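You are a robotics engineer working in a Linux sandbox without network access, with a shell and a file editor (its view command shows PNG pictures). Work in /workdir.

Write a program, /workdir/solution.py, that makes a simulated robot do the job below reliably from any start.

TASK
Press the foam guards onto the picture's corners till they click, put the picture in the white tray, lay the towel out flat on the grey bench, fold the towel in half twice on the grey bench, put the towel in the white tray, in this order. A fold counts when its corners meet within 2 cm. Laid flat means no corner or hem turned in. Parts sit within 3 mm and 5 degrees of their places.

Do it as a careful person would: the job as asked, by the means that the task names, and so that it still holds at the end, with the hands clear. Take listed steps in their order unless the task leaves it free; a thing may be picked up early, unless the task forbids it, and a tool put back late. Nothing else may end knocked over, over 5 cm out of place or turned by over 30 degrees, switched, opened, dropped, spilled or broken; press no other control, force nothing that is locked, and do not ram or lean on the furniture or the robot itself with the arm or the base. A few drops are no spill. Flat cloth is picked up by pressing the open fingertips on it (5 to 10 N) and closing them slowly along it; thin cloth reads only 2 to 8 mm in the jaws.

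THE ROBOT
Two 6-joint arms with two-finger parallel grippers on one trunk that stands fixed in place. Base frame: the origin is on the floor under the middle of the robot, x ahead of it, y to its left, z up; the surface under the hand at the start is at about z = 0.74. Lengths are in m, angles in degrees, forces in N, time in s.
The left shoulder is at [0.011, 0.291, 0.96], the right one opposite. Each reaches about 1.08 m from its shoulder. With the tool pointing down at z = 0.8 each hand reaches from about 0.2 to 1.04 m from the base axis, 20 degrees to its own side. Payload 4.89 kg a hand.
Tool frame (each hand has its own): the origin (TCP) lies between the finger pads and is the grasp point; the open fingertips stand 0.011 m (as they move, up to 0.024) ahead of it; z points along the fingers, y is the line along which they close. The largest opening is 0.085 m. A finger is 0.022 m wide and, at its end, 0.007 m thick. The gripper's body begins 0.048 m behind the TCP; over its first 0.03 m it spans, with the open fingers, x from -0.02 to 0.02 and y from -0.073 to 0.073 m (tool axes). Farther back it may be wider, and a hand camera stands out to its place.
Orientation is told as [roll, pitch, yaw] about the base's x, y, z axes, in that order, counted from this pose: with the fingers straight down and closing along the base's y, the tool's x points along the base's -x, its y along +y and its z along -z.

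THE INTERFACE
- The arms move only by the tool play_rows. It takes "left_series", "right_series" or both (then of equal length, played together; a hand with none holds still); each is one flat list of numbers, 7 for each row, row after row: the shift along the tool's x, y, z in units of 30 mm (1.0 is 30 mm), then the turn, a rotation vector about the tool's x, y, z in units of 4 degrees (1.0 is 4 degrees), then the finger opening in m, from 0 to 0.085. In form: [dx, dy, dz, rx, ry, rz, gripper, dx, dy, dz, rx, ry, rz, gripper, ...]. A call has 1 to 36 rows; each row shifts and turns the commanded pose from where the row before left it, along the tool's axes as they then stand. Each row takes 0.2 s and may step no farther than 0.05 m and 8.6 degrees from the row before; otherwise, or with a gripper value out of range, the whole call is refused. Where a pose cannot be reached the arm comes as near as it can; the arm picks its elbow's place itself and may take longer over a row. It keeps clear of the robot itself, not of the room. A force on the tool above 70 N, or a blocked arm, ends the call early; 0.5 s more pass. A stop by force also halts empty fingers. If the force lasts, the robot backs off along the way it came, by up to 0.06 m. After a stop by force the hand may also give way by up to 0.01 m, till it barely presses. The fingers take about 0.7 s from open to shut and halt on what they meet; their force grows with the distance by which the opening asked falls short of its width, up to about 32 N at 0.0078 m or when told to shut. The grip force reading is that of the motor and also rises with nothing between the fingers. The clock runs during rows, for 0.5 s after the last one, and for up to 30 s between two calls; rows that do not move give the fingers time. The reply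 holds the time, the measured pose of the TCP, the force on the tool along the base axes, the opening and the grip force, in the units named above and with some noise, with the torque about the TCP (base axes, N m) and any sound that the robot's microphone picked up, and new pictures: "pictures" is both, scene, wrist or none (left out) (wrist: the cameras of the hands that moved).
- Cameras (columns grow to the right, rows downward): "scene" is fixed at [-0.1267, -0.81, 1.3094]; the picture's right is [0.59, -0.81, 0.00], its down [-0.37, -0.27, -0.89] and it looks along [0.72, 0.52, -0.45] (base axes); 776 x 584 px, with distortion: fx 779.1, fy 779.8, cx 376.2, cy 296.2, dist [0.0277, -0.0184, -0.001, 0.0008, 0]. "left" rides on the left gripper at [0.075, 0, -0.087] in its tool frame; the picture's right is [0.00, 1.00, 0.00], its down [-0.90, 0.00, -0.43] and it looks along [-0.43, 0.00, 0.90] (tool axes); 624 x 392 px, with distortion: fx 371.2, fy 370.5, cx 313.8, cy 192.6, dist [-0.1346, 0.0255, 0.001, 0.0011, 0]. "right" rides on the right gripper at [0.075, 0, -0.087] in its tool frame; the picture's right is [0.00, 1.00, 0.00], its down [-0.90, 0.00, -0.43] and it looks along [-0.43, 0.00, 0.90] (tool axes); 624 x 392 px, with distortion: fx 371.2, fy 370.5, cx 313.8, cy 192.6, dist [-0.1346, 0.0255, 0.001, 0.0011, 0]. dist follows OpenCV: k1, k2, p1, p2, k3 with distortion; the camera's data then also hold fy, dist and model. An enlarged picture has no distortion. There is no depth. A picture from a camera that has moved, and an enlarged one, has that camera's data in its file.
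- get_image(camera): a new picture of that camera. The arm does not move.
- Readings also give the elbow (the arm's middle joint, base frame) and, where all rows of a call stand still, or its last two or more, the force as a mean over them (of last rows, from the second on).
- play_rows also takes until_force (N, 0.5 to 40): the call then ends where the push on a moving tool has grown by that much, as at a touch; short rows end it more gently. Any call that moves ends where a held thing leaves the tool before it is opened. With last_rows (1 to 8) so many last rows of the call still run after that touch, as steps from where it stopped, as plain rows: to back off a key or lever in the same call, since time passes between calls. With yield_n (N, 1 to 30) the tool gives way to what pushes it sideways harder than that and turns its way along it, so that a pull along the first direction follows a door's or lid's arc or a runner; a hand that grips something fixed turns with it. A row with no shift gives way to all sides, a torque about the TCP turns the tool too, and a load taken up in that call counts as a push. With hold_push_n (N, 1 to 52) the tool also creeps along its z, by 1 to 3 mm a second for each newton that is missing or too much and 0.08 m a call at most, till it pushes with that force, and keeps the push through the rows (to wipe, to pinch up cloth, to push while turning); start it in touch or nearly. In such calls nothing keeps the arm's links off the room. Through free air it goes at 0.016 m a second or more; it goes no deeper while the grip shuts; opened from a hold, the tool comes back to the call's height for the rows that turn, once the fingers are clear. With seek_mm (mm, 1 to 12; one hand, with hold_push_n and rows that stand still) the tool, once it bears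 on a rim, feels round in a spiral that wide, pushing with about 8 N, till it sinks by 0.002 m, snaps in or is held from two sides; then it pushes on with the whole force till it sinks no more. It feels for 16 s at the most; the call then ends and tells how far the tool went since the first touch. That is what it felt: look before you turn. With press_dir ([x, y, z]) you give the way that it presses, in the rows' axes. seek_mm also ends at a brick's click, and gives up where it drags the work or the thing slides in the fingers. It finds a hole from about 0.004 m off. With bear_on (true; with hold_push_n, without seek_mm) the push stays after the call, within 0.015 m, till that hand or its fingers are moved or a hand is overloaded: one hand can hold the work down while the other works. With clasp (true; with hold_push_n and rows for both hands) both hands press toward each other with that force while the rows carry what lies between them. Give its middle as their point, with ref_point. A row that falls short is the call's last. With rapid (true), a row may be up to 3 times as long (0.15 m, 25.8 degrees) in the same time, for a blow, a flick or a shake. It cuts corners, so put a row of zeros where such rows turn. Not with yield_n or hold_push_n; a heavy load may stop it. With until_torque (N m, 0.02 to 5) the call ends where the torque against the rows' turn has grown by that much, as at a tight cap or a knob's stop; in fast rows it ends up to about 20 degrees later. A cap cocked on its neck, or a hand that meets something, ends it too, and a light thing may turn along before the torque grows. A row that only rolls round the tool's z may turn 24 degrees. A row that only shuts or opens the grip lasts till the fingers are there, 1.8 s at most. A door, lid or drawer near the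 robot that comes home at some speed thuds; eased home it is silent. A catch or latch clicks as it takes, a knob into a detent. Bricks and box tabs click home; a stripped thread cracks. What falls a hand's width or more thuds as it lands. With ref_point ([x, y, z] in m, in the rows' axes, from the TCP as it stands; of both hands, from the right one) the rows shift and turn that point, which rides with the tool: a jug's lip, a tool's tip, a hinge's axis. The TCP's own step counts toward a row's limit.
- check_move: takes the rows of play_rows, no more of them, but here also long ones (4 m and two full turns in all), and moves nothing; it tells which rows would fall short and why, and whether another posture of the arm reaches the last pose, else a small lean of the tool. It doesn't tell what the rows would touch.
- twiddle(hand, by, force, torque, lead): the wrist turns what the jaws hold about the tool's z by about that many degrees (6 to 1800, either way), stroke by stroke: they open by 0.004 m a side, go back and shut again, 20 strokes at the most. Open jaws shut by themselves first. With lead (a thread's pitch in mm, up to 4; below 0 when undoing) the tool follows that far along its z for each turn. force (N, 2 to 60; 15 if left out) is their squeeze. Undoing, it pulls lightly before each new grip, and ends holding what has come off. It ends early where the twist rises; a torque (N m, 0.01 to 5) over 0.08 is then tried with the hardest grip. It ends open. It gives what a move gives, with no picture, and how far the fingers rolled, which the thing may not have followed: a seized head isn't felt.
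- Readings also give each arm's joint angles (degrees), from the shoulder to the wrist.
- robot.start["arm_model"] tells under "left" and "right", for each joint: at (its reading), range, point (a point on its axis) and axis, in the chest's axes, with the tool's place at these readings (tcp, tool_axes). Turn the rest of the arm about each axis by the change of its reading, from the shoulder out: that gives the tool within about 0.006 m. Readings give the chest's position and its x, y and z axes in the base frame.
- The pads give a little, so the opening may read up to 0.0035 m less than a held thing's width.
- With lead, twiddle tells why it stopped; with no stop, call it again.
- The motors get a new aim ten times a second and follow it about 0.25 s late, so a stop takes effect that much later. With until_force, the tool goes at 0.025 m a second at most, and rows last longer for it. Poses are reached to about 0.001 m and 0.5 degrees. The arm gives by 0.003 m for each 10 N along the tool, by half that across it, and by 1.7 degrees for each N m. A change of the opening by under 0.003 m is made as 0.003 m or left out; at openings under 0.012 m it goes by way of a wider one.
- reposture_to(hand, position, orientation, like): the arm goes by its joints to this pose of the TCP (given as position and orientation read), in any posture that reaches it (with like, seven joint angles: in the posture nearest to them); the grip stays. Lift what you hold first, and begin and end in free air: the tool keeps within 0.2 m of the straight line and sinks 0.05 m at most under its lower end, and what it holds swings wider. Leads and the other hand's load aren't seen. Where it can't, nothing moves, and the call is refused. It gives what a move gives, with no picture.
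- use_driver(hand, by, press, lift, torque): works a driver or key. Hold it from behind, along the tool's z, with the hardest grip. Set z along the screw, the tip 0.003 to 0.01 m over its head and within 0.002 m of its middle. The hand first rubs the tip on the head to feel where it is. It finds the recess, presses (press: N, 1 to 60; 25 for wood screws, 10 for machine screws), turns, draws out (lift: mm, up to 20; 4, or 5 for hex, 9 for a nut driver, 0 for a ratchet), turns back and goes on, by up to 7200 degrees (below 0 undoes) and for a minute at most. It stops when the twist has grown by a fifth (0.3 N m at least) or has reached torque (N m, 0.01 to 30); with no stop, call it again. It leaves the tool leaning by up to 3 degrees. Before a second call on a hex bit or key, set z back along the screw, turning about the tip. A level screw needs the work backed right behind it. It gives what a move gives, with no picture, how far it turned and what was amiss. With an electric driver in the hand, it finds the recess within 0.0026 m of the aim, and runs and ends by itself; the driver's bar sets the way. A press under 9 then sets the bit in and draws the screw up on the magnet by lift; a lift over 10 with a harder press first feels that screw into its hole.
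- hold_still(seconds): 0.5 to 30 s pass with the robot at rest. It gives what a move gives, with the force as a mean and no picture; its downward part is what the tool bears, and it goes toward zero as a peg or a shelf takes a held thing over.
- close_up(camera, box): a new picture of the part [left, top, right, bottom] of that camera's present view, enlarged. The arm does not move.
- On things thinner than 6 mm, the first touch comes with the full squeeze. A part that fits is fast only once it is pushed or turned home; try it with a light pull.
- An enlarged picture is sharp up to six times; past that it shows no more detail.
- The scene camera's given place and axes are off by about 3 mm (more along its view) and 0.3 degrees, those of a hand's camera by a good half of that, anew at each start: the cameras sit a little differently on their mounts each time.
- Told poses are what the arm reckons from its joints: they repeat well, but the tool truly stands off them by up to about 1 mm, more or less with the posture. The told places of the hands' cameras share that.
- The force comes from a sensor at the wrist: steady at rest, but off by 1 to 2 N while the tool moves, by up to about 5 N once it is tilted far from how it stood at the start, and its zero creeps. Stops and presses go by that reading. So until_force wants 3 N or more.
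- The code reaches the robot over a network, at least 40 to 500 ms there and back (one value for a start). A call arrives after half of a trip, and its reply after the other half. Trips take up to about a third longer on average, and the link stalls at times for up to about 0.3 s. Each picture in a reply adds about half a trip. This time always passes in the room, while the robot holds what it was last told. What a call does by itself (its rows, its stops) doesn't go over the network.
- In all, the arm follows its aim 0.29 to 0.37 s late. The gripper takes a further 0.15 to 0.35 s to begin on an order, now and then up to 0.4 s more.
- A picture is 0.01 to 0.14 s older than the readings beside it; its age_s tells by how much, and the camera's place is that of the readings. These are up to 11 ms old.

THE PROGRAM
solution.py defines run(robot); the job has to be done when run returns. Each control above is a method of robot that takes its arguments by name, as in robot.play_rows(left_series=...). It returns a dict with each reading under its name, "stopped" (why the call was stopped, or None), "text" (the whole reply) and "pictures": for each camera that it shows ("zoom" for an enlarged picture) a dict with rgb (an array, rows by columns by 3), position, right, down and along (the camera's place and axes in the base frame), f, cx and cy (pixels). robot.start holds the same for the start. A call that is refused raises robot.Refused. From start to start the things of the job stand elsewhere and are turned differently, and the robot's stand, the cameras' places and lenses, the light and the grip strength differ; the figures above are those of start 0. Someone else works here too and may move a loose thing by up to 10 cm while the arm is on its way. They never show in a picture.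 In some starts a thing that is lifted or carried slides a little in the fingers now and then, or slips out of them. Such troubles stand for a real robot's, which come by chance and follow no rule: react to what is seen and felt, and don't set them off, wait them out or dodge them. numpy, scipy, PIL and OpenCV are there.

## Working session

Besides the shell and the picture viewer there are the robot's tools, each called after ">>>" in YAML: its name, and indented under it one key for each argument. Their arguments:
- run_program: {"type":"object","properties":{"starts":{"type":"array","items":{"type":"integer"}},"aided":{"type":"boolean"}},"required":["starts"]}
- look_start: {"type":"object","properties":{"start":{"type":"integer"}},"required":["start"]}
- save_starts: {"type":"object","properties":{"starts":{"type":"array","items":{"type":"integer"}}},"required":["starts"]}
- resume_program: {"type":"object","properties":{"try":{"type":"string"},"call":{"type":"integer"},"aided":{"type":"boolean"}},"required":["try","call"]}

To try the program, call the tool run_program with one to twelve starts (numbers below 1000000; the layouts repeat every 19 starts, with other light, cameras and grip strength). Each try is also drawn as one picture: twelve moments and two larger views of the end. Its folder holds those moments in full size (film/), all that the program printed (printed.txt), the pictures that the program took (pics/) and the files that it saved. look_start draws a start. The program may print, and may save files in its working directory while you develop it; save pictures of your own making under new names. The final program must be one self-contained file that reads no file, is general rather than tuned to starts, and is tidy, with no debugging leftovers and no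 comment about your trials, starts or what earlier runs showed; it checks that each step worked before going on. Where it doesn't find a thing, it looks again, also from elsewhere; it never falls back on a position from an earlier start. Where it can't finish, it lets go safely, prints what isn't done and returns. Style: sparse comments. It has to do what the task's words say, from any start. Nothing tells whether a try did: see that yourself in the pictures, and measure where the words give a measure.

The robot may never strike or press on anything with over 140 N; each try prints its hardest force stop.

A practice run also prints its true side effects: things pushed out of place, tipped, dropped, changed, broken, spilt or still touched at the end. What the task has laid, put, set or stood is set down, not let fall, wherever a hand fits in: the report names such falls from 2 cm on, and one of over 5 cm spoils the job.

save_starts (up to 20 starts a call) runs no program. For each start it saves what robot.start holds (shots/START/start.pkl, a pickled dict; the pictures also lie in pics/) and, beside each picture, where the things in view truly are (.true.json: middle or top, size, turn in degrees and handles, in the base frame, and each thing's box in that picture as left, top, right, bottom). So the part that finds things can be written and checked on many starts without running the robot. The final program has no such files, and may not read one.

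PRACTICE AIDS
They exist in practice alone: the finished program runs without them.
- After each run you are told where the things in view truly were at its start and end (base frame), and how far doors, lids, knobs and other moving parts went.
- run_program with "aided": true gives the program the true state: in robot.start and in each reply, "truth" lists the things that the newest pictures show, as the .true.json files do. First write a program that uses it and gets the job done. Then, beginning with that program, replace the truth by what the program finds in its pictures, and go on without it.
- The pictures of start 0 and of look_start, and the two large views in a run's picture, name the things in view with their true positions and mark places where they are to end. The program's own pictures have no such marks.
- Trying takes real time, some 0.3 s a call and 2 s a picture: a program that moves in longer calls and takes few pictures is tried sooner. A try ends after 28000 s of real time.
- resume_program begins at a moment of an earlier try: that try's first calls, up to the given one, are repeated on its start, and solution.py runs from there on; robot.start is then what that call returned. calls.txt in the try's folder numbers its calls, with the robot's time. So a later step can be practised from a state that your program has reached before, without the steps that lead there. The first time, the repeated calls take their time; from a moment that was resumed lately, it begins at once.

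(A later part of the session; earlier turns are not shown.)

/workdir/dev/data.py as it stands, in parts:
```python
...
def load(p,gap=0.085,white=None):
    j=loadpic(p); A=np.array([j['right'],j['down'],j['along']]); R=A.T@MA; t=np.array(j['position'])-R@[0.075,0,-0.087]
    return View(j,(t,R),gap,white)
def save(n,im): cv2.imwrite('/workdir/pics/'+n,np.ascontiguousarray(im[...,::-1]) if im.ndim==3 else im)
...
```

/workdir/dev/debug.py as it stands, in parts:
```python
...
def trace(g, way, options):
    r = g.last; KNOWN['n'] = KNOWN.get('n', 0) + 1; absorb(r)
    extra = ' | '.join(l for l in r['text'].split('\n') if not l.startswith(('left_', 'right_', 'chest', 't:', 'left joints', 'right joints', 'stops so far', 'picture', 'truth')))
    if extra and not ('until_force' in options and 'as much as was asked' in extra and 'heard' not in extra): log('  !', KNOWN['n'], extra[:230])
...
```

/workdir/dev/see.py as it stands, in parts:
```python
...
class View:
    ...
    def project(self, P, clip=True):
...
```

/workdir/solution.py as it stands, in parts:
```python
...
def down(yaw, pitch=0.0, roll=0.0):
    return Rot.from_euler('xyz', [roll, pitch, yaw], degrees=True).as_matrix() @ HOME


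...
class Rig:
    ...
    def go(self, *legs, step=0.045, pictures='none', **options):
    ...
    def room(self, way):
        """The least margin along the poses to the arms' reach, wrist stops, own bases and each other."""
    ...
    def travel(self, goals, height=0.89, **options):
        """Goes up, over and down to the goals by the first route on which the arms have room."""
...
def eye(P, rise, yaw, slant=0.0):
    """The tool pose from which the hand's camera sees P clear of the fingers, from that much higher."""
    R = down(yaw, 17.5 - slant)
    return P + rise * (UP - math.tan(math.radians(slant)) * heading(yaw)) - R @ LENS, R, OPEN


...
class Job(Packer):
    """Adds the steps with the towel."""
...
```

```bash
cd /workdir && cat dev/see.py dev/things.py; cat dev/build.sh; cat /tmp/v.py
```

```text
EITHER, AROUND, BODY = range(3)


def ramp(x, low, high):
    return np.clip((x - low) / (high - low), 0, 1).astype(np.float32)


def oblong(a, b):
    return np.array([[a, b], [-a, b], [-a, -b], [a, -b]]) / 2


def place(pose, points, z=0.0):
    """Points of a thing at pose (x, y, yaw) in the base frame."""
    points = np.asarray(points, float)
    return at(pose, 0) + points[..., :1] * heading(pose[2]) + points[..., 1:2] * heading(pose[2] + 90) + np.multiply.outer(z, UP)


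def local(pose, P):
    return (np.asarray(P, float)[..., :2] - pose[:2]) @ np.array([heading(pose[2])[:2], heading(pose[2] + 90)[:2]]).T


def tip_lead(gap):
    """How far the fingertips stand ahead of the TCP."""
    return 0.011 + 0.05715 * (math.sqrt(1 - ((gap / 2 - 0.0049) / 0.05715) ** 2) - 0.753)


class View:
    """A hand camera's picture with its colours sorted out."""

    def __init__(self, pic, tool, gap, white=None, mount=np.zeros(6)):
        self.rgb = np.ascontiguousarray(pic['rgb'][..., :3]).astype(np.uint8)
        self.c = np.array(pic['position'], float)
        u, _, vt = np.linalg.svd(np.array([pic['right'], pic['down'], pic['along']], float))
        self.c += mount[:3] @ u @ vt
        self.A = Rot.from_rotvec(-mount[3:]).as_matrix() @ u @ vt
        self.K = np.array([[pic['f'], 0, pic['cx']], [0, pic.get('fy', pic['f']), pic['cy']], [0, 0, 1.0]])
        self.dist = np.array(pic['dist'] if pic.get('dist') is not None else [0.0] * 5, float)
        self.free = self.beside_fingers(tool, gap)
        soft = cv2.GaussianBlur(self.rgb.astype(np.float32), (0, 0), 0.8) + 4
        self.white = self.bench_colour(soft) if white is None else white
        r, g, b = cv2.split(soft / self.white.astype(np.float32))
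        rg, gb = np.log(r / g), np.log(g / b)
        self.light = (r + g + b) / 3
        self.warm = rg + gb
        self.cool = b - r
        self.rusty = ramp(rg, -0.08, 0.3)
        self.red = ramp(rg - gb, 0.2, 0.4)
        self.blue = ramp(self.cool, 0.4, 0.6) * ramp(self.warm, -0.4, -0.6)
        self.brown = ramp(rg, 0.05, 0.2) * (1 - self.red) * ramp(gb, 0.5, 0.4)
        self.grey = ramp(np.hypot(rg, gb), 0.2, 0.12) * ramp(self.light, 0.5, 0.72)
        near = cv2.GaussianBlur(self.red, (0, 0), 10) + 1e-4
        self.cream = ramp(self.light * near / (cv2.GaussianBlur(r * self.red, (0, 0), 10) + 2e-4), 0.88, 1.06) * (1 - self.red)
        self.dark = -self.light
        self.slate = np.maximum(ramp(self.light, 0.75, 0.6) * ramp(rg, 0.06, 0.0), self.blue)
        self.line = ramp(cv2.morphologyEx(np.log(self.light), cv2.MORPH_TOPHAT, np.ones((7, 7))), 0.02, 0.14)
        self.bare = self.free * (cv2.morphologyEx(self.red, cv2.MORPH_CLOSE, np.ones((15, 15))) < 0.5)
        self.plain = self.bare * (cv2.dilate(self.blue, np.ones((5, 5))) < 0.5)

    def beside_fingers(self, tool, gap):
        p, R = tool
        free = np.ones(self.rgb.shape[:2], np.float32)
        tip, y = tip_lead(gap), gap / 2
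        pad = [(0.013, y - 0.001, tip + 0.002), (0.013, y + 0.010, tip + 0.002), (0.013, y - 0.001, tip - 0.04), (0.013, y + 0.017, tip - 0.04)]
        link = [(0.016, y - 0.001, tip - 0.036), (0.016, y + 0.027, tip - 0.03), (0.02, 0.012 + y / 3, -0.035), (0.02, 0.045 + y * 0.7, -0.035)]
        for side in (1, -1):
            for part in (pad, link):
                uv = self.project(p + np.array([(s * a, side * b, c) for a, b, c in part for s in (1, -1)]) @ R.T, clip=False)
                cv2.fillConvexPoly(free, cv2.convexHull(np.int32(uv.round())), 0)
        return free

    def bench_colour(self, soft):
        px = soft[self.free > 0][::7]
        px = px[px.mean(1) > np.percentile(px.mean(1), 35)]
        tint = np.log(px[:, :2] / px[:, 1:])
        count, xs, ys = np.histogram2d(*tint.T, bins=50, range=[[-0.2, 0.3]] * 2)
        i, j = np.unravel_index(np.argmax(cv2.GaussianBlur(count, (0, 0), 2)), count.shape)
        return np.median(px[np.hypot(tint[:, 0] - xs[i], tint[:, 1] - ys[j]) < 0.05], 0)

    def project(self, P, clip=True):
        q = (np.asarray(P, float) - self.c) @ self.A.T
        z = np.maximum(q[..., 2], 1e-6)
        x, y = q[..., 0] / z, q[..., 1] / z
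        r2 = x * x + y * y
        k1, k2, p1, p2, k3 = self.dist
        off = ((q[..., 2] < 0.01) | (r2 > 1.6)) & clip
        r2 = np.minimum(r2, 1.6)
        k = 1 + r2 * (k1 + r2 * (k2 + r2 * k3))
        u = (x * k + 2 * p1 * x * y + p2 * (r2 + 2 * x * x)) * self.K[0, 0] + self.K[0, 2]
        v = (y * k + p1 * (r2 + 2 * y * y) + 2 * p2 * x * y) * self.K[1, 1] + self.K[1, 2]
        return np.stack([np.where(off, -1e4, u), np.where(off, -1e4, v)], -1)

    def sample(self, P, layer):
        uv = self.project(P).astype(np.float32)
        return cv2.remap(getattr(self, layer), uv[..., 0], uv[..., 1], cv2.INTER_LINEAR)


class Chart:
    """A level sheet at height z on which views are drawn; rows run along x, columns along y."""

    def __init__(self, views, centre, half, res, z):
        self.views, self.res, self.z = views, res, z
        half = np.broadcast_to(half, 2)
        self.origin = np.asarray(centre, float)[:2] - half
        self.P = self.point(np.moveaxis(np.indices(np.int32(2 * half / res) + 1), 0, -1))

    def point(self, ij):
        xy = self.origin + np.asarray(ij, float) * self.res
        return np.concatenate([xy, np.full(xy.shape[:-1] + (1,), self.z)], -1)

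    def pixels(self, P):
        return np.int32(np.round((np.asarray(P, float)[..., :2] - self.origin) / self.res))[..., ::-1].copy()

    def draw(self, layer, where='free'):
        total, seen = 0, 0
        for view in self.views:
            w = (view.sample(self.P, where) > 0.99) * ((view.c[2] - self.z) / np.linalg.norm(self.P - view.c, axis=-1)) ** 8
            total, seen = total + w * view.sample(self.P, layer), seen + w
        return (total / np.maximum(seen, 1e-9)).astype(np.float32), (seen > 0).astype(np.float32)


def search(chart, image, seen, shape, yaws, count=1):
    """The poses at which the shape's body stands out most from its surround, each with its contrast.
    A shape is a list of outlines, the outermost first, each labelled BODY, AROUND or EITHER."""
    n = int(np.linalg.norm(shape[0][0], axis=1).max() / chart.res) + 1
    best, best_yaw = np.full(image.shape, -9.0, np.float32), np.zeros(image.shape)
    for yaw in yaws:
        stencil = np.zeros((2 * n + 1, 2 * n + 1), np.uint8)
        for outline, label in shape:
            ij = place((0, 0, yaw), outline)[:, 1::-1] / chart.res + n
            cv2.fillPoly(stencil, [np.int32(ij * 16)], label, shift=4)
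        means, share = [], 1.0
        for label in (BODY, AROUND):
            k = np.float32(stencil == label)
            k /= k.sum()
            part = np.maximum(cv2.filter2D(seen, -1, k, borderType=cv2.BORDER_CONSTANT), 1e-3)
            means.append(cv2.filter2D(image * seen, -1, k, borderType=cv2.BORDER_CONSTANT) / part)
            share = share * np.minimum(part / 0.75, 1)
        score = (means[0] - means[1]) * share
        best_yaw[score > best] = yaw
        best = np.maximum(best, score)
    found = []
    for _ in range(count):
        ij = np.unravel_index(np.argmax(best), best.shape)
        found.append((np.array([*chart.point(ij)[:2], best_yaw[ij]]), float(best[ij])))
        best[np.linalg.norm(chart.P - chart.P[ij], axis=-1) < 0.6 * np.ptp(shape[1][0], axis=0).min()] = -9
    return found


def refine(views, layer, pose, edges, reaches, least, where='free'):
    """Fits the pose to the steps down in a layer across edges (from, to, top z, foot z; the thing on their left).
    Gives the pose and the share of the edges in sight that agree."""
    points, normals, heights = [], [], []
    for a, b, top, foot in edges:
        a, b = np.array(a, float), np.array(b, float)
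        for t in np.linspace(0, 1, int(np.linalg.norm(b - a) / 0.002) + 2):
            points.append(a + t * (b - a))
            normals.append(unit([b[1] - a[1], a[0] - b[0]]))
            heights.append((top, foot))
    points, normals, heights = np.array(points), np.array(normals), np.array(heights)
    pose, agree = np.array(pose, float), 0.0
    for reach in reaches:
        n = place((0, 0, pose[2]), normals)
        offsets = np.linspace(-1, 1, 41) * (reach + 0.002)
        k = max(1, round(0.0012 / (offsets[1] - offsets[0])))
        rows, misses, weights, shown = [], [], [], 0
        for view in views:
            facing = np.sum((view.c - place(pose, points)) * n, 1) > 0
            P = place(pose, points, np.where(facing, heights[:, 1], heights[:, 0]))
            lines = P[:, None] + offsets[:, None] * n[:, None]
            profile = cv2.GaussianBlur(view.sample(lines, layer), (2 * k + 1, 1), 0)
            step = profile[:, :-2 * k] - profile[:, 2 * k:]
            peak = np.maximum(step - 0.7 * step.max(1, keepdims=True), 0) + 1e-9
            peak *= np.abs(np.arange(step.shape[1]) - step.argmax(1)[:, None]) <= 2 * k
            clear = view.sample(lines, where).min(1) > 0.99
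            shown += clear.sum()
            arm = P - at(pose, 0)
            rows.append(np.c_[n[:, :2], arm[:, 0] * n[:, 1] - arm[:, 1] * n[:, 0]])
            misses.append(peak @ offsets[k:-k] / (peak.sum(1) + 1e-12))
            weights.append(clear * ramp(step.max(1), least / 2, least * 1.5))
        J, miss, weight = np.vstack(rows), np.concatenate(misses), np.concatenate(weights)
        change = np.zeros(3)
        for scale in (reach, reach / 2, reach / 4, reach / 4):
            w = weight / (1 + ((miss - J @ change) / scale) ** 2) ** 2
            change = np.linalg.solve(J.T @ (J * w[:, None]) + np.diag([0.3, 0.3, 0.0003]), J.T @ (w * miss))
        pose += [change[0], change[1], math.degrees(change[2])]
        agree = np.sum((weight > 0.5) & (np.abs(miss - J @ change) < 0.6 * reach)) / max(shown, 0.3 * len(points))
    return pose, agree
BENCH = 0.74
BOARD_TOP, BOARD_SIZE = BENCH + 0.014, (0.22, 0.34)
TRAY_FLOOR, TRAY_RIM, TRAY_SIZE = BENCH + 0.004, BENCH + 0.055, (0.23, 0.29)
FRAME_SIZE, FRAME_HEIGHT, BAR, GLASS = (0.17, 0.13), 0.02, 0.018, 0.006
GUARD_HEIGHT, GUARD_CAP, GUARD_GRIP = 0.019, 0.008, 0.0105
GUARD = np.array([[-24, -24], [24, -24], [24, 5], [5, 5], [5, 24], [-24, 24]]) / 1000


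def sides(outline, top, foot, trim):
    edges = []
    for a, b in zip(outline, np.roll(outline, -1, 0)):
        edges.append((a + unit(b - a) * trim, b - unit(b - a) * trim, top, foot))
    return edges


def rings(size, *bands):
    return [(oblong(size[0] + 2 * out, size[1] + 2 * out), label) for out, label in bands]


def fit_frame(views, pose, foot=BOARD_TOP):
    top = foot + FRAME_HEIGHT
    outer = sides(oblong(*FRAME_SIZE), top, foot, 0.036)
    inner = sides(oblong(FRAME_SIZE[0] - 2 * BAR, FRAME_SIZE[1] - 2 * BAR)[::-1], top, top - 0.005, 0.003)
    pose, agree = refine(views, 'rusty', pose, outer + inner, (0.006, 0.004), 0.15, 'plain')
    return refine(views, 'rusty', pose, outer, (0.002, 0.002), 0.15, 'plain')[0], agree


def find_frame(views, centre, half, foot=BOARD_TOP):
    chart = Chart(views, centre, half, 0.003, foot + 0.016)
    shape = rings(FRAME_SIZE, (0.012, AROUND), (0, BODY), (-BAR, AROUND))
    (pose, score), = search(chart, *chart.draw('brown', 'plain'), shape, np.arange(0, 180, 3.0))
    pose, agree = fit_frame(views, pose, foot)
    return pose if score > 0.3 and agree > 0.45 else None


def fit_guard(views, pose, top, reaches=(0.005, 0.003, 0.0015), squash=(1, 1)):
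    edges = sides(GUARD * squash, top, top - GUARD_HEIGHT, 0.002)
    for k in (1, 4):
        a, b = edges[k][:2]
        edges[k] = (a + unit(b - a) * 0.006, b - unit(b - a) * 0.006, top, top - GUARD_CAP)
    return refine(views, 'cool', pose, edges, reaches, 0.1)


def find_guards(views, centre, half, top):
    chart = Chart(views, centre, half, 0.002, top - 0.004)
    found = search(chart, *chart.draw('blue'), [(oblong(0.06, 0.06), AROUND), (GUARD, BODY)], np.arange(0, 360, 9.0), 6)
    fits = [fit_guard(views, pose, top) for pose, score in found if score > 0.45]
    return [pose for pose, agree in fits if agree > 0.55]


def find_board(views, centre, half, front=0):
    chart = Chart(views, centre, half, 0.004, BOARD_TOP)
    slate, seen = chart.draw('slate', 'bare')
    a, b = BOARD_SIZE
    shape = rings(BOARD_SIZE, (0.016, AROUND), (-0.004, BODY), (-0.02, EITHER))
    (pose, score), = search(chart, slate, seen * (chart.P[..., 0] > front), shape, np.arange(0, 180, 3.0))
    pose, _ = refine(views, 'dark', pose, sides(oblong(a - 0.007, b - 0.007), BOARD_TOP, BOARD_TOP, 0.01), (0.012, 0.006, 0.004), 0.08, 'bare')
    return pose if score > 0.25 else None


def find_tray(views, centre, half):
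    """The tray is known by the thin bright line of its rim."""
    shape = rings(TRAY_SIZE, (0.024, AROUND), (0.008, EITHER), (0.001, BODY), (-0.005, EITHER), (-0.012, AROUND), (-0.03, EITHER))
    chart = Chart(views, centre, half, 0.004, TRAY_RIM)
    line, seen = chart.draw('line', 'bare')
    (pose, score), = search(chart, cv2.dilate(line, np.ones((3, 3))), seen, shape, np.arange(0, 180, 3.0))
    pose, agree = refine(views, 'line', pose, sides(oblong(*TRAY_SIZE), TRAY_RIM, TRAY_RIM, 0.01), (0.008, 0.005), 0.1, 'bare')
    return pose if score > 0.35 and agree > 0.6 else None


def find_front(views):
    """The x of the bench's front edge."""
    chart = Chart(views, (0.45, -0.1), (0.4, 0.5), 0.004, BENCH)
    grey, seen = chart.draw('grey')
    solid = cv2.erode(np.uint8((grey > 0.5) | (seen == 0)), np.ones((12, 5), np.uint8), anchor=(2, 0)) * seen
    first = solid.argmax(0)[solid.any(0)]
    return chart.point((np.percentile(first, 35), 0))[0] if len(first) > 50 else None
#!/bin/bash
# build.sh [final]
cd /workdir/dev
parts="base kin rig see things cloth scout rigid soft main"
python3 - "$1" $parts <<'P'
import sys,os,re
final=sys.argv[1]=='final'; out=[]
for p in sys.argv[2:]:
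    if os.path.exists(p+'.py'): out.append(open(p+'.py').read().strip('\n'))
    if p=='base' and not final: out.append(open('debug.py').read().strip('\n'))
s='\n\n\n'.join(out)+'\n'
if final: s=''.join(l for l in s.splitlines(True) if not l.rstrip().endswith('#D'))
open('/workdir/solution.py','w').write(s)
P
python3 -m py_compile /workdir/solution.py && wc -l /workdir/solution.py
exec(open('/workdir/dev/util.py').read())
# v.py run:start:index:cam ... -> plain montage
ims=[]
for a in sys.argv[2:]:
    run,s,k,cam=a.split(':'); fs=sorted(glob.glob(f'/workdir/runs/{run}_start{s}/pics/*_{cam}.png'))
    for kk in k.split(','):
        im=cv2.resize(cv2.imread(fs[int(kk)])[...,::-1],(468,294),interpolation=cv2.INTER_AREA).copy(); cv2.putText(im,f'{s} {os.path.basename(fs[int(kk)])[:-4]}',(4,18),0,0.5,(255,255,0),2); ims.append(im)
n=int(sys.argv[1])
while len(ims)%n: ims.append(ims[0]*0)
save('m.png',np.vstack([np.hstack(ims[i:i+n]) for i in range(0,len(ims),n)]))
```

```bash
cd /workdir && cut -c1-220 runs/025_start9/log.txt | head -90; echo ======; cut -c1-260 runs/025_start15/log.txt | head -30
```

```text
   4.2 survey 4 front 0.319 (-1.6 -0.5 -0.2) (-0.2 -2.0 0.1) (-2.2 -2.5 0.0)
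  10.9 bar agree 0.78 (-2.3 0.6 -0.3)
  31.9 pulled [0.   0.14 0.  ] lane 0.400 -0.150 (0.0 -0.9 0.2)
  54.6 mount left 14 [ 1.5 -0.7  2.5 -1.1  2.4  0.3] rms 0.21 ['(-1.0 1.2 0.2)', '(-1.1 1.5 0.2)', '(-1.0 1.7 0.4)', '(-1.0 1.7 0.3)']
  59.5 guard agree 0.80 (-1.3 1.7 0.1)
  66.2  grip 0.0308 15.0 [ 0.1 -0.1  0.5]
  67.8   ! 23 stopped in row 6 (left hand): the held thing left the tool; the commanded pose is now the measured one
  80.1 guard agree 0.70 (-0.9 1.1 -0.3)
  84.5   ! 31 stopped in row 3 (left hand): the held thing left the tool; the commanded pose is now the measured one
  86.8  grip 0.0308 17.1 [0.  0.5 2.2]
  87.6   ! 33 stopped in row 2 (left hand): the held thing left the tool; the commanded pose is now the measured one
  87.6  over 0 0.0372 5.2 agree 0.00 0.00 (-80.0 -21.1 0.7) (-0.8 1.5 0.7) off [0. 0. 0.]
 101.5 guard agree 0.73 (-1.6 1.6 -0.5)
 108.1   ! 44 stopped in row 3 (left hand): the held thing left the tool; the commanded pose is now the measured one
 108.1  grip 0.0367 8.7 [-0.2  0.5  1.4]
 109.3   ! 45 stopped in row 3 (left hand): the held thing left the tool; the commanded pose is now the measured one
 120.8 guard agree 0.70 (-1.1 1.3 -0.6)
 127.7  grip 0.0308 17.4 [-0.5 -0.5  2.3]
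 129.6   ! 55 stopped in row 7 (left hand): the held thing left the tool; the commanded pose is now the measured one
 151.8 guard agree 0.79 (-1.6 0.5 0.1)
 158.7  grip 0.0364 5.6 [-0.5  0.   1.3]
 163.3  over 1 0.0473 38.7 agree 0.85 0.72 (-0.8 0.5 -1.1) (-0.9 0.5 0.6) off [ 0.7 -3.3  0.7]
 164.8  over 1 0.0476 38.3 agree 0.85 0.74 (-0.5 0.8 -0.9) (-1.1 0.3 0.7) off [ 0.   0.3 -0.4]
 167.5  in 7.5 [ 0.6 -0.2  1.2]
 175.3   ! 74 heard: snap
 175.3  press -1.0 True [-8.7  2.2 35. ]
 179.7 guard agree 0.78 (-1.2 0.8 0.2)
 186.4  grip 0.0367 5.6 [0.2 0.3 1.5]
 193.0  over 2 0.0473 39.3 agree 0.60 0.93 (2.6 2.1 -0.9) (-0.2 0.3 -0.1) off [-1.8 -0.5 -0.2]
 195.4  in -1.8 [0.  0.3 1.6]
 201.0   ! 84 the left tool went since the first touch: [0.0012, 0.0009, -0.0094] | stopped in row 3 (left hand): it sank and bears again, or is held from two sides; the commanded pose is now the measured one
 201.0  seek 8.8 [-0.6  0.7  3.3]
 208.7   ! 88 heard: snap
 208.7  press -1.3 True [-6.7  2.2 35.6]
======
   2.0   ! 1 the left wrist leant on something, up to 83 N | hardest press of base, trunk or arm so far: 57 N | stopped in row 5 (right hand): the arm was blocked; the commanded pose is now the measured one
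   4.2   ! 2 the right wrist leant on something, up to 51 N | hardest press of base, trunk or arm so far: 57 N
   4.2 survey 4 front 0.303 (-1.1 5.4 -0.1) (-2.0 0.1 1.4) (53.1 2.5 0.3)
  10.8   ! 3 hardest press of base, trunk or arm so far: 57 N
  10.8 bar agree 0.78 (-2.3 0.4 0.0)
  12.4   ! 4 hardest press of base, trunk or arm so far: 57 N
  16.3   ! 6 hardest press of base, trunk or arm so far: 57 N
  19.5   ! 7 hardest press of base, trunk or arm so far: 57 N
  21.9   ! 8 hardest press of base, trunk or arm so far: 57 N
  24.3   ! 9 hardest press of base, trunk or arm so far: 57 N
  26.9   ! 10 hardest press of base, trunk or arm so far: 57 N
  31.0   ! 11 hardest press of base, trunk or arm so far: 57 N
  31.0 pulled [0.    0.121 0.   ] lane 0.400 -0.150 (48.5 1.7 0.1)
  34.8   ! 12 hardest press of base, trunk or arm so far: 57 N
  37.4   ! 13 hardest press of base, trunk or arm so far: 57 N
  37.4 uncover 2370 [0.432 0.014 0.75 ] [ 0.2  -0.98  0.  ]
  42.3   ! 14 hardest press of base, trunk or arm so far: 57 N
  43.4   ! 15 hardest press of base, trunk or arm so far: 57 N
  53.2   ! 17 hardest press of base, trunk or arm so far: 57 N
  55.0   ! 18 hardest press of base, trunk or arm so far: 57 N
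  55.0 pinch [(0.0041, [2, 110], 2)]
  57.3   ! 19 left hand out of reach, approached as far as the arm can: row 7 (row 7: the arm would meet the other arm; short by 0.016 m and 0.0 degrees) | hardest press of base, trunk or arm so far: 57 N
  61.2   ! 20 hardest press of base, trunk or arm so far: 57 N
  64.0   ! 21 left hand out of reach, approached as far as the arm can: row 6 (row 6: the arm would meet the other arm; short by 0.024 m and 0.0 degrees) | hardest press of base, trunk or arm so far: 57 N
  68.3   ! 22 hardest press of base, trunk or arm so far: 57 N
  71.3   ! 23 hardest press of base, trunk or arm so far: 57 N
  76.9   ! 24 hardest press of base, trunk or arm so far: 57 N
  79.8   ! 25 hardest press of base, trunk or arm so far: 57 N
  84.0   ! 26 hardest press of base, trunk or arm so far: 57 N
  88.2   ! 27 hardest press of base, trunk or arm so far: 57 N
```

```bash
cd /workdir && cat dev/data.py dev/fake.py dev/util.py; ls shots | head -50; head -5 runs/025_start15/calls.txt | cut -c1-300; cat runs/025_start15/printed.txt | head -20 | cut -c1-300; ls runs/025_start15 runs/025_start15/film
```

```text
import json,os,pickle,sys,glob,time
for f in('base','see','things','cloth','kin'): exec(open(f'/workdir/dev/{f}.py').read())
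def loadpic(p):
    p=p[:-4] if p.endswith('.png') else p
    j=json.load(open(p+'.json')); j['rgb']=cv2.imread(p+'.png')[...,::-1].copy(); return j
MA=np.array([[0,1,0],[-.9025,0,-.4307],[-.4307,0,.9025]])
def load(p,gap=0.085,white=None):
    j=loadpic(p); A=np.array([j['right'],j['down'],j['along']]); R=A.T@MA; t=np.array(j['position'])-R@[0.075,0,-0.087]
    return View(j,(t,R),gap,white)
def save(n,im): cv2.imwrite('/workdir/pics/'+n,np.ascontiguousarray(im[...,::-1]) if im.ndim==3 else im)
def sheet(ims,n,name='m.png',scale=1):
    ims=[cv2.resize(i,None,fx=scale,fy=scale,interpolation=cv2.INTER_AREA) for i in ims]
    while len(ims)%n: ims.append(ims[0]*0)
    save(name,np.vstack([np.hstack(ims[i:i+n]) for i in range(0,len(ims),n)]))
def outline(im,v,pose,pts,z,col=(0,255,0)):
    cv2.polylines(im,[np.int32(v.project(place(pose,pts,z))*16)],True,col,1,cv2.LINE_AA,4)
def lab19(s):
    d=f'/workdir/runs/019_start{s}'; L=[json.loads(l) for l in open(d+'/truth.jsonl')]; out={}
    fs={c:sorted(glob.glob(d+f'/pics/*_{c}.png')) for c in('left','right')}
    cur={}
    for f in('scene','left','right'):
        for t in json.load(open(f'/workdir/shots/{s}/pics/000_{f}.true.json'))['things']: cur[t['name']]=t
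    for l,(a,b) in zip(L,((1,1),(2,2),(3,3),(4,None),(None,4))):
        cur=dict(cur)
        for t in l['truth']:
            cur[t['name']]=t
            if t['name']=='picture': cur['picture board']=dict(t,centre=(np.array(t['centre'])-0.078*heading(t['yaw']+90)).tolist())
        cur['guards']=[t for t in l['truth'] if t['name']=='corner guard']
        out[l['tag']]=(fs['left'][a] if a else None,fs['right'][b] if b else None,cur)
    return out
S19=[1,3,4,5,6,8,10,11,14,15,16,18]
def err(p,t,per=180):
    if p is None: return 'None'
    c=t.get('centre',t.get('top')); return '(%.1f %.1f %.1f)'%((p[0]-c[0])*1000,(p[1]-c[1])*1000,wrap(p[2]-t['yaw'],per))
# dry run against a kinematic stand-in for the robot
import pickle,sys,numpy as np,importlib.util,os,json
os.chdir('/tmp')
spec=importlib.util.spec_from_file_location('sol','/workdir/solution.py'); S=importlib.util.module_from_spec(spec); spec.loader.exec_module(S)
from scipy.spatial.transform import Rotation as Rot
class Fake:
    def __init__(s,n,towels):
        s.start=pickle.load(open(f'/workdir/shots/{n}/start.pkl','rb')); T=[]
        for f in('scene','left','right'): T+=json.load(open(f'/workdir/shots/{n}/pics/000_{f}.true.json'))['things']
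        s.start['truth']=T; s.st=dict(s.start); s.t=0; s.towels=list(towels); s.n=0
        s.p={h:np.array(s.start[h+'_position']) for h in S.HANDS}; s.R={h:S.down(*s.start[h+'_orientation'][::-1]) for h in S.HANDS}
    def play_rows(s,pictures='none',**k):
        s.n+=1; rows={h:np.reshape(k[h+'_series'],(-1,7)) for h in S.HANDS if h+'_series' in k}; bad=set()
        for i in range(len(next(iter(rows.values())))):
            L={}
            for h in S.HANDS:
                if h in rows:
                    r=rows[h][i]; assert np.linalg.norm(r[:3])*.03<=.05 and np.linalg.norm(r[3:6])*4<=8.6,(r)
                    s.p[h]=s.p[h]+s.R[h]@r[:3]*.03; s.R[h]=s.R[h]@Rot.from_rotvec(r[3:6]*4,degrees=True).as_matrix()
                    if 'until_force' in k: s.p[h][2]=max(s.p[h][2],0.766)
                sp,roll,L[h]=S.arm_shape(h,s.p[h][None],s.R[h][None])
                if sp[0]<0: bad.add(h+' reach')
                if abs(roll[0])>175: bad.add(h+' roll')
                if min(S.capsule_gap(a,b)[0] for a in L[h][:2] for b in L[h][4:])<0.07: bad.add(h+' own')
            if min(S.capsule_gap(a,b)[0] for a in L['left'] for b in L['right'])<0.0: bad.add('arms')
            s.t+=0.2
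        s.t+=0.5
        if bad: print('  call',s.n,bad,s.p['left'].round(2),s.p['right'].round(2))
        o=dict(s.st,t=round(s.t,1),stopped=None,text='')
        for h in S.HANDS:
            o[h+'_position']=s.p[h].round(4).tolist(); o[h+'_orientation']=Rot.from_matrix(s.R[h]@S.HOME).as_euler('xyz',degrees=True).round(1).tolist()
        if pictures=='wrist' and len(rows)==2 and s.towels: o['truth']=[dict(name='towel',own_corners=s.towels.pop(0),lies_open=1,top_z=0)]
        return o
import json,os,pickle,sys,glob
exec(open('/workdir/dev/base.py').read()); exec(open('/workdir/dev/cam.py').read())
def loadpic(p):
    p=p[:-4] if p.endswith('.png') else p
    j=json.load(open(p+'.json')); j['rgb']=cv2.imread(p+'.png')[...,::-1].copy(); return j
def load(p): return View(loadpic(p))
def ortho(v,c,yaw,half,res,z):
    a=np.arange(-half[0],half[0]+1e-9,res); b=np.arange(-half[1],half[1]+1e-9,res)
    P=at(c,z)+a[None,:,None]*heading(yaw)-b[:,None,None]*heading(yaw+90)
    return v.sample(P)
def save(n,im): cv2.imwrite('/workdir/pics/'+n,np.ascontiguousarray(im[...,::-1]) if im.ndim==3 else im)
0
1
10
11
12
13
14
15
16
17
18
2
3
4
5
6
7
8
9
1 2.0 s play_rows
2 4.2 s play_rows
3 10.8 s play_rows
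4 12.4 s play_rows
5 14.6 s play_rows
Not done: not all guards clicked on
runs/025_start15:
calls.txt
film
film.png
log.txt
pics
printed.txt
solution.py
truth.jsonl

runs/025_start15/film:
00_0s.png
01_31s.png
02_53s.png
03_84s.png
04_108s.png
05_141s.png
06_175s.png
07_225s.png
08_268s.png
09_347s.png
10_419s.png
11_474s.png
```

```bash
cd /workdir && cat > /tmp/s.py <<'E'
import pickle,sys,numpy as np,importlib.util,os,json
os.chdir('/tmp')
spec=importlib.util.spec_from_file_location('sol','/workdir/solution.py'); S=importlib.util.module_from_spec(spec); spec.loader.exec_module(S)
np.set_printoptions(suppress=True,precision=3,linewidth=200)
for n in range(19):
    st=pickle.load(open(f'/workdir/shots/{n}/start.pkl','rb'))
    class R: start=st
    j=S.Job(R)
    m0=j.room({h:[(j.pos[h],j.rot[h])] for h in S.HANDS})
    print(n,[ (np.array(st[h+'_position']),st[h+'_orientation']) for h in S.HANDS],'m0 %.3f'%m0, np.array(st['left_joint angles']).round(),np.array(st['right_joint angles']).round())
print(S.eye(np.array([.47,.15,.74]),.54,0,-8)[0],S.eye(np.array([.47,-.42,.74]),.54,0,-8)[0])
E
python3 /tmp/s.py
```

```text
0 [(array([0.554, 0.089, 1.07 ]), [0.0, 0.1, 0.0]), (array([ 0.549, -0.374,  1.016]), [0.0, 0.0, 0.0])] m0 0.152 [21. 13.  0. 87. 99. 90. 21.] [-10.   0.   0. 109. 109.  90. -10.]
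1 [(array([0.553, 0.092, 1.037]), [0.0, 0.0, 0.0]), (array([ 0.629, -0.389,  1.103]), [0.0, 0.0, 0.0])] m0 0.152 [ 21.  13.   0.  91. 104.  90.  20.] [-10.   9.   0.  86.  95.  90. -10.]
2 [(array([0.552, 0.098, 1.   ]), [0.0, 0.0, 0.0]), (array([ 0.533, -0.33 ,  1.054]), [0.0, 0.0, 0.0])] m0 0.153 [ 20.  14.   0.  96. 110.  90.  20.] [ -5.  -3.   0. 106. 103.  90.  -5.]
3 [(array([0.55 , 0.105, 1.058]), [0.0, 0.0, -0.1]), (array([ 0.561, -0.296,  1.043]), [0.0, 0.0, 0.0])] m0 0.154 [ 19.  11.   0.  90. 101.  90.  19.] [ -1.   3.   0. 102. 105.  90.  -1.]
4 [(array([0.643, 0.065, 1.002]), [0.0, 0.0, -0.1]), (array([ 0.574, -0.384,  1.008]), [0.0, 0.0, 0.0])] m0 0.153 [ 20.  26.   0.  78. 104.  90.  20.] [-11.   4.   0. 106. 110.  90. -11.]
5 [(array([0.552, 0.1  , 1.023]), [0.0, -0.1, 0.1]), (array([ 0.654, -0.466,  1.046]), [0.0, 0.0, 0.0])] m0 0.153 [ 20.  13.   0.  93. 106.  90.  20.] [-17.  13.   0.  89. 103.  90. -17.]
6 [(array([0.599, 0.233, 1.083]), [0.0, 0.0, 0.0]), (array([ 0.505, -0.242,  1.097]), [0.0, 0.0, 0.0])] m0 0.167 [ 6.  9.  0. 89. 98. 90.  6.] [  6.  -4.   0. 100.  97.  90.   6.]
7 [(array([0.546, 0.128, 1.044]), [0.0, 0.0, 0.0]), (array([ 0.535, -0.338,  1.055]), [0.0, 0.0, 0.0])] m0 0.156 [ 17.  10.   0.  94. 104.  90.  17.] [ -6.  -3.   0. 106. 103.  90.  -6.]
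8 [(array([0.558, 0.058, 1.083]), [0.0, 0.0, 0.0]), (array([ 0.491, -0.352,  1.103]), [0.0, 0.0, 0.0])] m0 0.150 [24. 15.  0. 82. 97. 90. 23.] [ -9. -10.   0. 105.  95.  90.  -9.]
9 [(array([0.599, 0.093, 1.056]), [0.0, 0.0, 0.0]), (array([ 0.51 , -0.365,  0.995]), [0.0, 0.0, 0.0])] m0 0.154 [ 19.  18.   0.  82. 100.  90.  19.] [-10.  -4.   0. 116. 112.  90. -10.]
10 [(array([0.54 , 0.148, 1.01 ]), [0.0, 0.0, 0.0]), (array([ 0.603, -0.408,  1.098]), [0.1, -0.1, -0.2])] m0 0.158 [ 15.   9.   0. 100. 109.  90.  15.] [-13.   5.   0.  92.  96.  90. -13.]
11 [(array([0.559, 0.045, 1.064]), [0.0, 0.0, 0.1]), (array([ 0.492, -0.425,  1.042]), [0.0, 0.0, 0.0])] m0 0.148 [25. 17.  0. 82. 99. 90. 25.] [-19. -10.   0. 114. 104.  90. -19.]
12 [(array([0.557, 0.066, 1.069]), [0.0, 0.0, 0.1]), (array([ 0.574, -0.548,  1.02 ]), [0.0, -0.1, 0.0])] m0 0.144 [23. 15.  0. 84. 99. 90. 23.] [-29.   5.   0. 103. 108.  90. -29.]
13 [(array([ 0.56 , -0.009,  1.069]), [0.0, 0.0, 0.0]), (array([ 0.524, -0.545,  1.06 ]), [0.0, 0.0, 0.0])] m0 0.142 [29. 22.  0. 75. 96. 90. 29.] [-31.  -3.   0. 105. 102.  90. -31.]
14 [(array([0.509, 0.234, 1.082]), [0.0, 0.0, 0.0]), (array([ 0.603, -0.238,  1.069]), [0.0, 0.0, 0.0])] m0 0.166 [  6.  -3.   0. 102.  99.  90.   6.] [  5.  10.   0.  90. 100.  90.   5.]
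15 [(array([0.54 , 0.147, 1.024]), [0.0, 0.0, 0.1]), (array([ 0.546, -0.343,  1.083]), [0.0, 0.0, 0.0])] m0 0.157 [ 16.   8.   0.  99. 107.  90.  16.] [ -7.  -2.   0. 101.  99.  90.  -7.]
16 [(array([ 0.474, -0.017,  1.102]), [0.0, 0.0, 0.1]), (array([ 0.502, -0.424,  1.103]), [0.0, 0.0, 0.0])] m0 0.139 [34. 13.  0. 81. 94. 90. 34.] [-18. -10.   0. 104.  95.  90. -18.]
17 [(array([0.569, 0.208, 1.054]), [0.1, -0.2, 0.3]), (array([ 0.499, -0.255,  1.103]), [0.0, 0.0, 0.0])] m0 0.164 [  9.   7.   0.  96. 103.  90.   9.] [  4.  -6.   0. 101.  96.  90.   4.]
18 [(array([0.542, 0.142, 1.078]), [0.0, 0.0, 0.1]), (array([ 0.671, -0.45 ,  1.022]), [0.1, -0.1, 0.0])] m0 0.157 [16.  7.  0. 92. 99. 90. 16.] [-16.  16.   0.  89. 106.  90. -16.]
[0.576 0.15  1.169] [ 0.576 -0.42   1.169]
```

View /workdir/runs/025_start15/film.png

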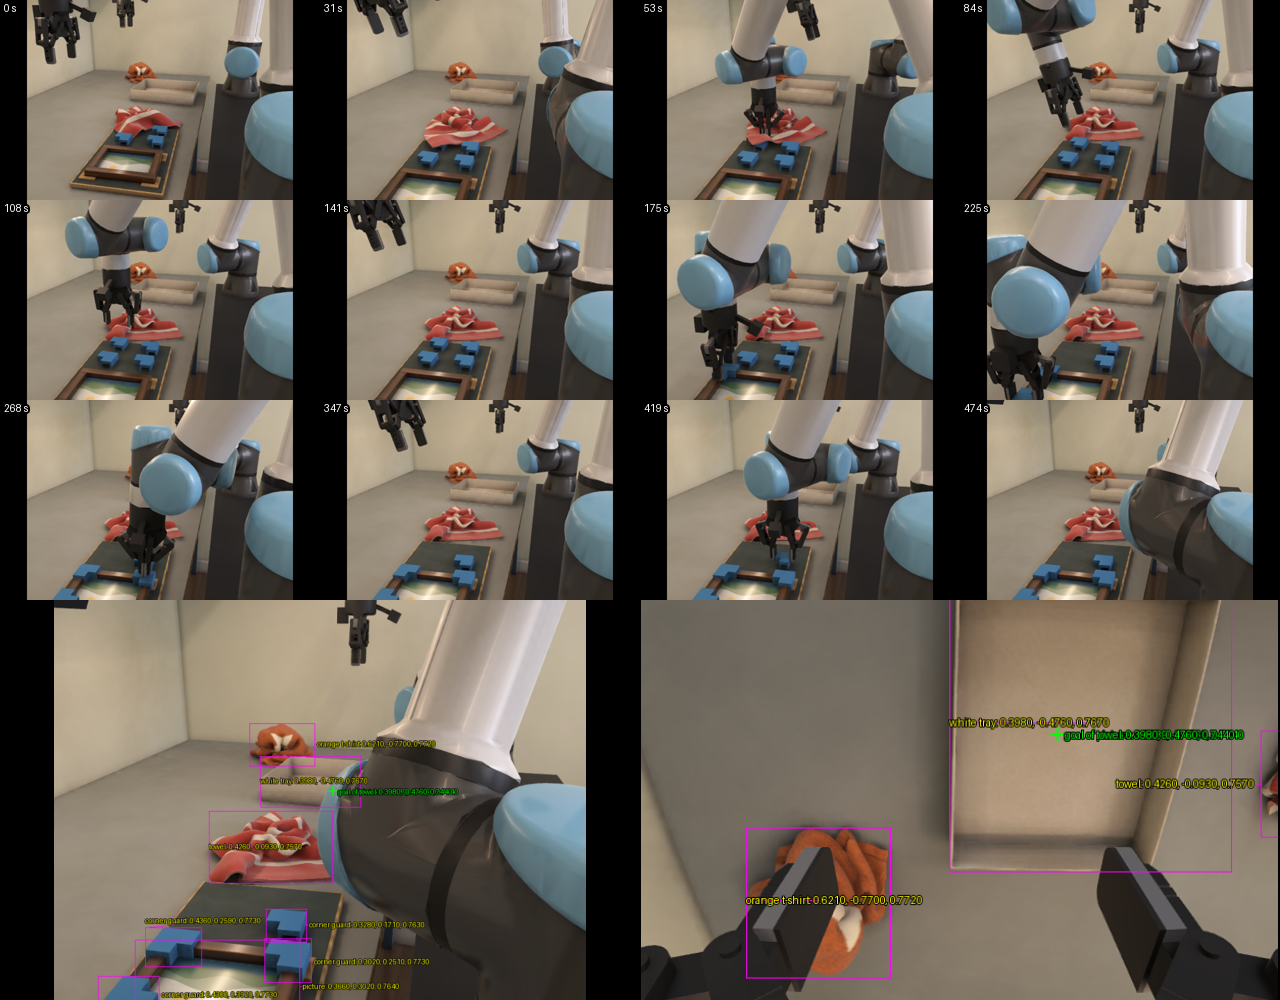

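```bash
cd /workdir && sed -i "s/'stops so far', 'picture', 'truth'/'stops so far', 'picture', 'truth', 'hardest press'/" dev/debug.py && cat > dev/e17.py <<'E'
def run(robot):
    j = Job(robot)
    j.travel({'left': (np.array([0.5, 0.3, 0.95]), down(0)), 'right': (np.array([0.5, -0.3, 0.95]), down(0))})
    j.go({'left': (np.array([0.6, 0.3, 0.95]), down(0, -85)), 'right': (np.array([0.6, -0.3, 0.95]), down(0, -85))}, {'left': (), 'right': ()}, pictures='wrist')
    j.go({'left': (np.array([0.6, 0.3, 1.1]), down(-25, -85)), 'right': (np.array([0.6, -0.3, 1.1]), down(25, -85))}, {'left': (), 'right': ()}, pictures='wrist')
E
cat > dev/lab.sh <<'E'
#!/bin/bash
cd /workdir/dev; for p in base debug kin rig see things cloth scout rigid soft $*; do cat $p.py; echo; echo; done > ../solution.py; python3 -m py_compile ../solution.py
E
chmod +x dev/lab.sh; dev/lab.sh e17
```

```text
(no output)
```

>>> run_program:
  starts: [15,0]
  aided: true

```text
start 15: the program ran to its end; ended at 8 s after 3 calls; force stops 0; side effects: none; picture: runs/026_start15/film.png
truly, at the start (base frame, m): corner guard middle [0.329, -0.026, 0.763], turned 3.0 degrees; corner guard middle [0.325, 0.05, 0.763], turned 3.0 degrees; corner guard middle [0.425, 0.056, 0.763], turned 1.0 degrees; picture middle [0.368, 0.18, 0.764], turned 3.0 degrees; towel middle [0.417, -0.109, 0.764], its own corners [[0.39, -0.147, 0.743], [0.498, -0.189, 0.743], [0.403, 0.029, 0.757], [0.276, -0.16, 0.745]], 29% lying open; grey bench top [0.62, -0.17, 0.74], turned -90.0 degrees; picture board middle [0.372, 0.102, 0.749], turned 3.0 degrees; white tray middle [0.398, -0.476, 0.767], turned -92.0 degrees
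truly, at the end (base frame, m): corner guard middle [0.329, -0.026, 0.763], turned 3.0 degrees; corner guard middle [0.325, 0.05, 0.763], turned 3.0 degrees; corner guard middle [0.425, 0.056, 0.763], turned 1.0 degrees; picture middle [0.368, 0.18, 0.764], turned 3.0 degrees; towel middle [0.417, -0.109, 0.764], its own corners [[0.39, -0.147, 0.743], [0.498, -0.189, 0.743], [0.403, 0.029, 0.757], [0.276, -0.16, 0.745]], 29% lying open; white tray middle [0.398, -0.476, 0.767], turned -92.0 degrees

start 0: the program ran to its end; ended at 8 s after 3 calls; force stops 0; side effects: none; picture: runs/026_start0/film.png
truly, at the start (base frame, m): corner guard middle [0.6, 0.221, 0.763], turned -164.0 degrees; corner guard middle [0.622, 0.148, 0.763], turned -164.0 degrees; corner guard middle [0.504, 0.193, 0.763], turned -164.0 degrees; corner guard middle [0.526, 0.12, 0.763], turned -164.0 degrees; picture middle [0.61, 0.011, 0.764], turned -164.0 degrees; white tray top [0.565, -0.541, 0.744], turned -94.0 degrees; towel middle [0.634, -0.219, 0.759], its own corners [[0.586, -0.234, 0.743], [0.639, -0.338, 0.743], [0.727, -0.087, 0.744], [0.532, -0.11, 0.743]], 31% lying open; grey bench top [0.77, -0.22, 0.74], turned -90.0 degrees; white tray middle [0.565, -0.541, 0.767], turned -94.0 degrees; picture board middle [0.588, 0.086, 0.749], turned -164.0 degrees
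truly, at the end (base frame, m): corner guard middle [0.6, 0.221, 0.763], turned -164.0 degrees; corner guard middle [0.622, 0.148, 0.763], turned -164.0 degrees; corner guard middle [0.504, 0.193, 0.763], turned -164.0 degrees; corner guard middle [0.526, 0.12, 0.763], turned -164.0 degrees; picture middle [0.61, 0.011, 0.764], turned -164.0 degrees; white tray top [0.565, -0.541, 0.744], turned -94.0 degrees; towel middle [0.634, -0.219, 0.759], its own corners [[0.586, -0.234, 0.743], [0.639, -0.338, 0.743], [0.727, -0.087, 0.744], [0.532, -0.11, 0.743]], 31% lying open; picture board middle [0.588, 0.086, 0.749], turned -164.0 degrees; white tray middle [0.565, -0.541, 0.767], turned -94.0 degrees
```

```bash
cd /workdir && ls runs/026_start15/pics | grep png; python3 /tmp/v.py 4 026:15:-2,-1:left 026:15:-2,-1:right 026:0:-2,-1:left 026:0:-2,-1:right
```

```text
000_left.png
000_right.png
000_scene.png
002_left.png
002_right.png
004_left.png
004_right.png
```

View /workdir/pics/m.png

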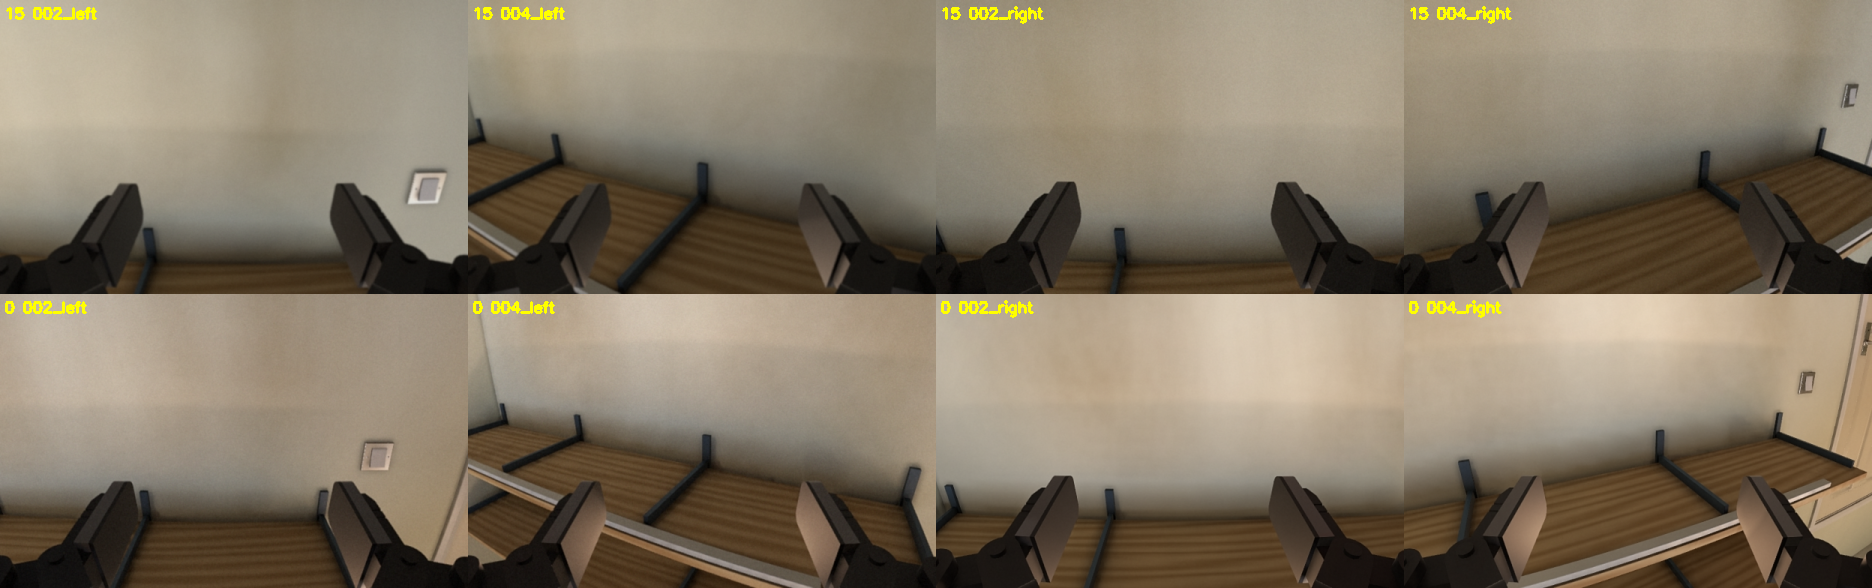

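```bash
cd /workdir && cat > /tmp/sh.py <<'E'
exec(open('/workdir/dev/data.py').read())
np.set_printoptions(suppress=True,precision=3)
def ray(f,u,v):
    V=load(f); p=cv2.undistortPoints(np.array([[[u*624/468,v*624/468]]],float),V.K,V.dist)[0,0]
    return V.c,np.array([*p,1])@V.A
def cross2(a,b):
    (c,d),(e,f)=a,b
    t=np.linalg.solve(np.array([[d[0],-f[0]],[d[2],-f[2]]]),(e-c)[[0,2]]); return c+t[0]*d
d='/workdir/runs/026_start0/pics/'
P=cross2(ray(d+'002_left.png',230,520-294),ray(d+'004_left.png',780-468,478-294)); print('back edge',P)
for f,u,v in(('004_left.png',700-468,550-294),('004_left.png',520-468,490-294),('004_right.png',1620-1404,548-294)):
    c,r=ray(d+f,u,v); print(c+r*(P[2]-c[2])/r[2])
im=cv2.resize(load(d+'004_left.png').rgb,None,fx=2,fy=2)
V=load(d+'004_left.png')
for x in (0.8,0.85,0.9,0.95,1.0,P[0]):
    pts=V.project(np.array([[x,y,P[2]] for y in np.linspace(-0.8,0.4,30)]))*2; pts=pts[pts[:,0]>-100]
    cv2.polylines(im,[np.int32(pts)],False,(0,255,0),1); cv2.putText(im,'%.2f'%x,tuple(np.int32(pts[len(pts)//2])),0,0.6,(255,255,0),2)
save('m.png',im)
d='/workdir/runs/026_start15/pics/'
P=cross2(ray(d+'002_left.png',230,262),ray(d+'004_left.png',780-468,217)); print('back edge',P)
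E
python3 /tmp/sh.py
```

```text
back edge [1.156 0.286 1.369]
[0.844 0.182 1.369]
[ 0.826 -0.29   1.369]
[ 0.864 -0.215  1.369]
back edge [1.022 0.289 1.377]
```

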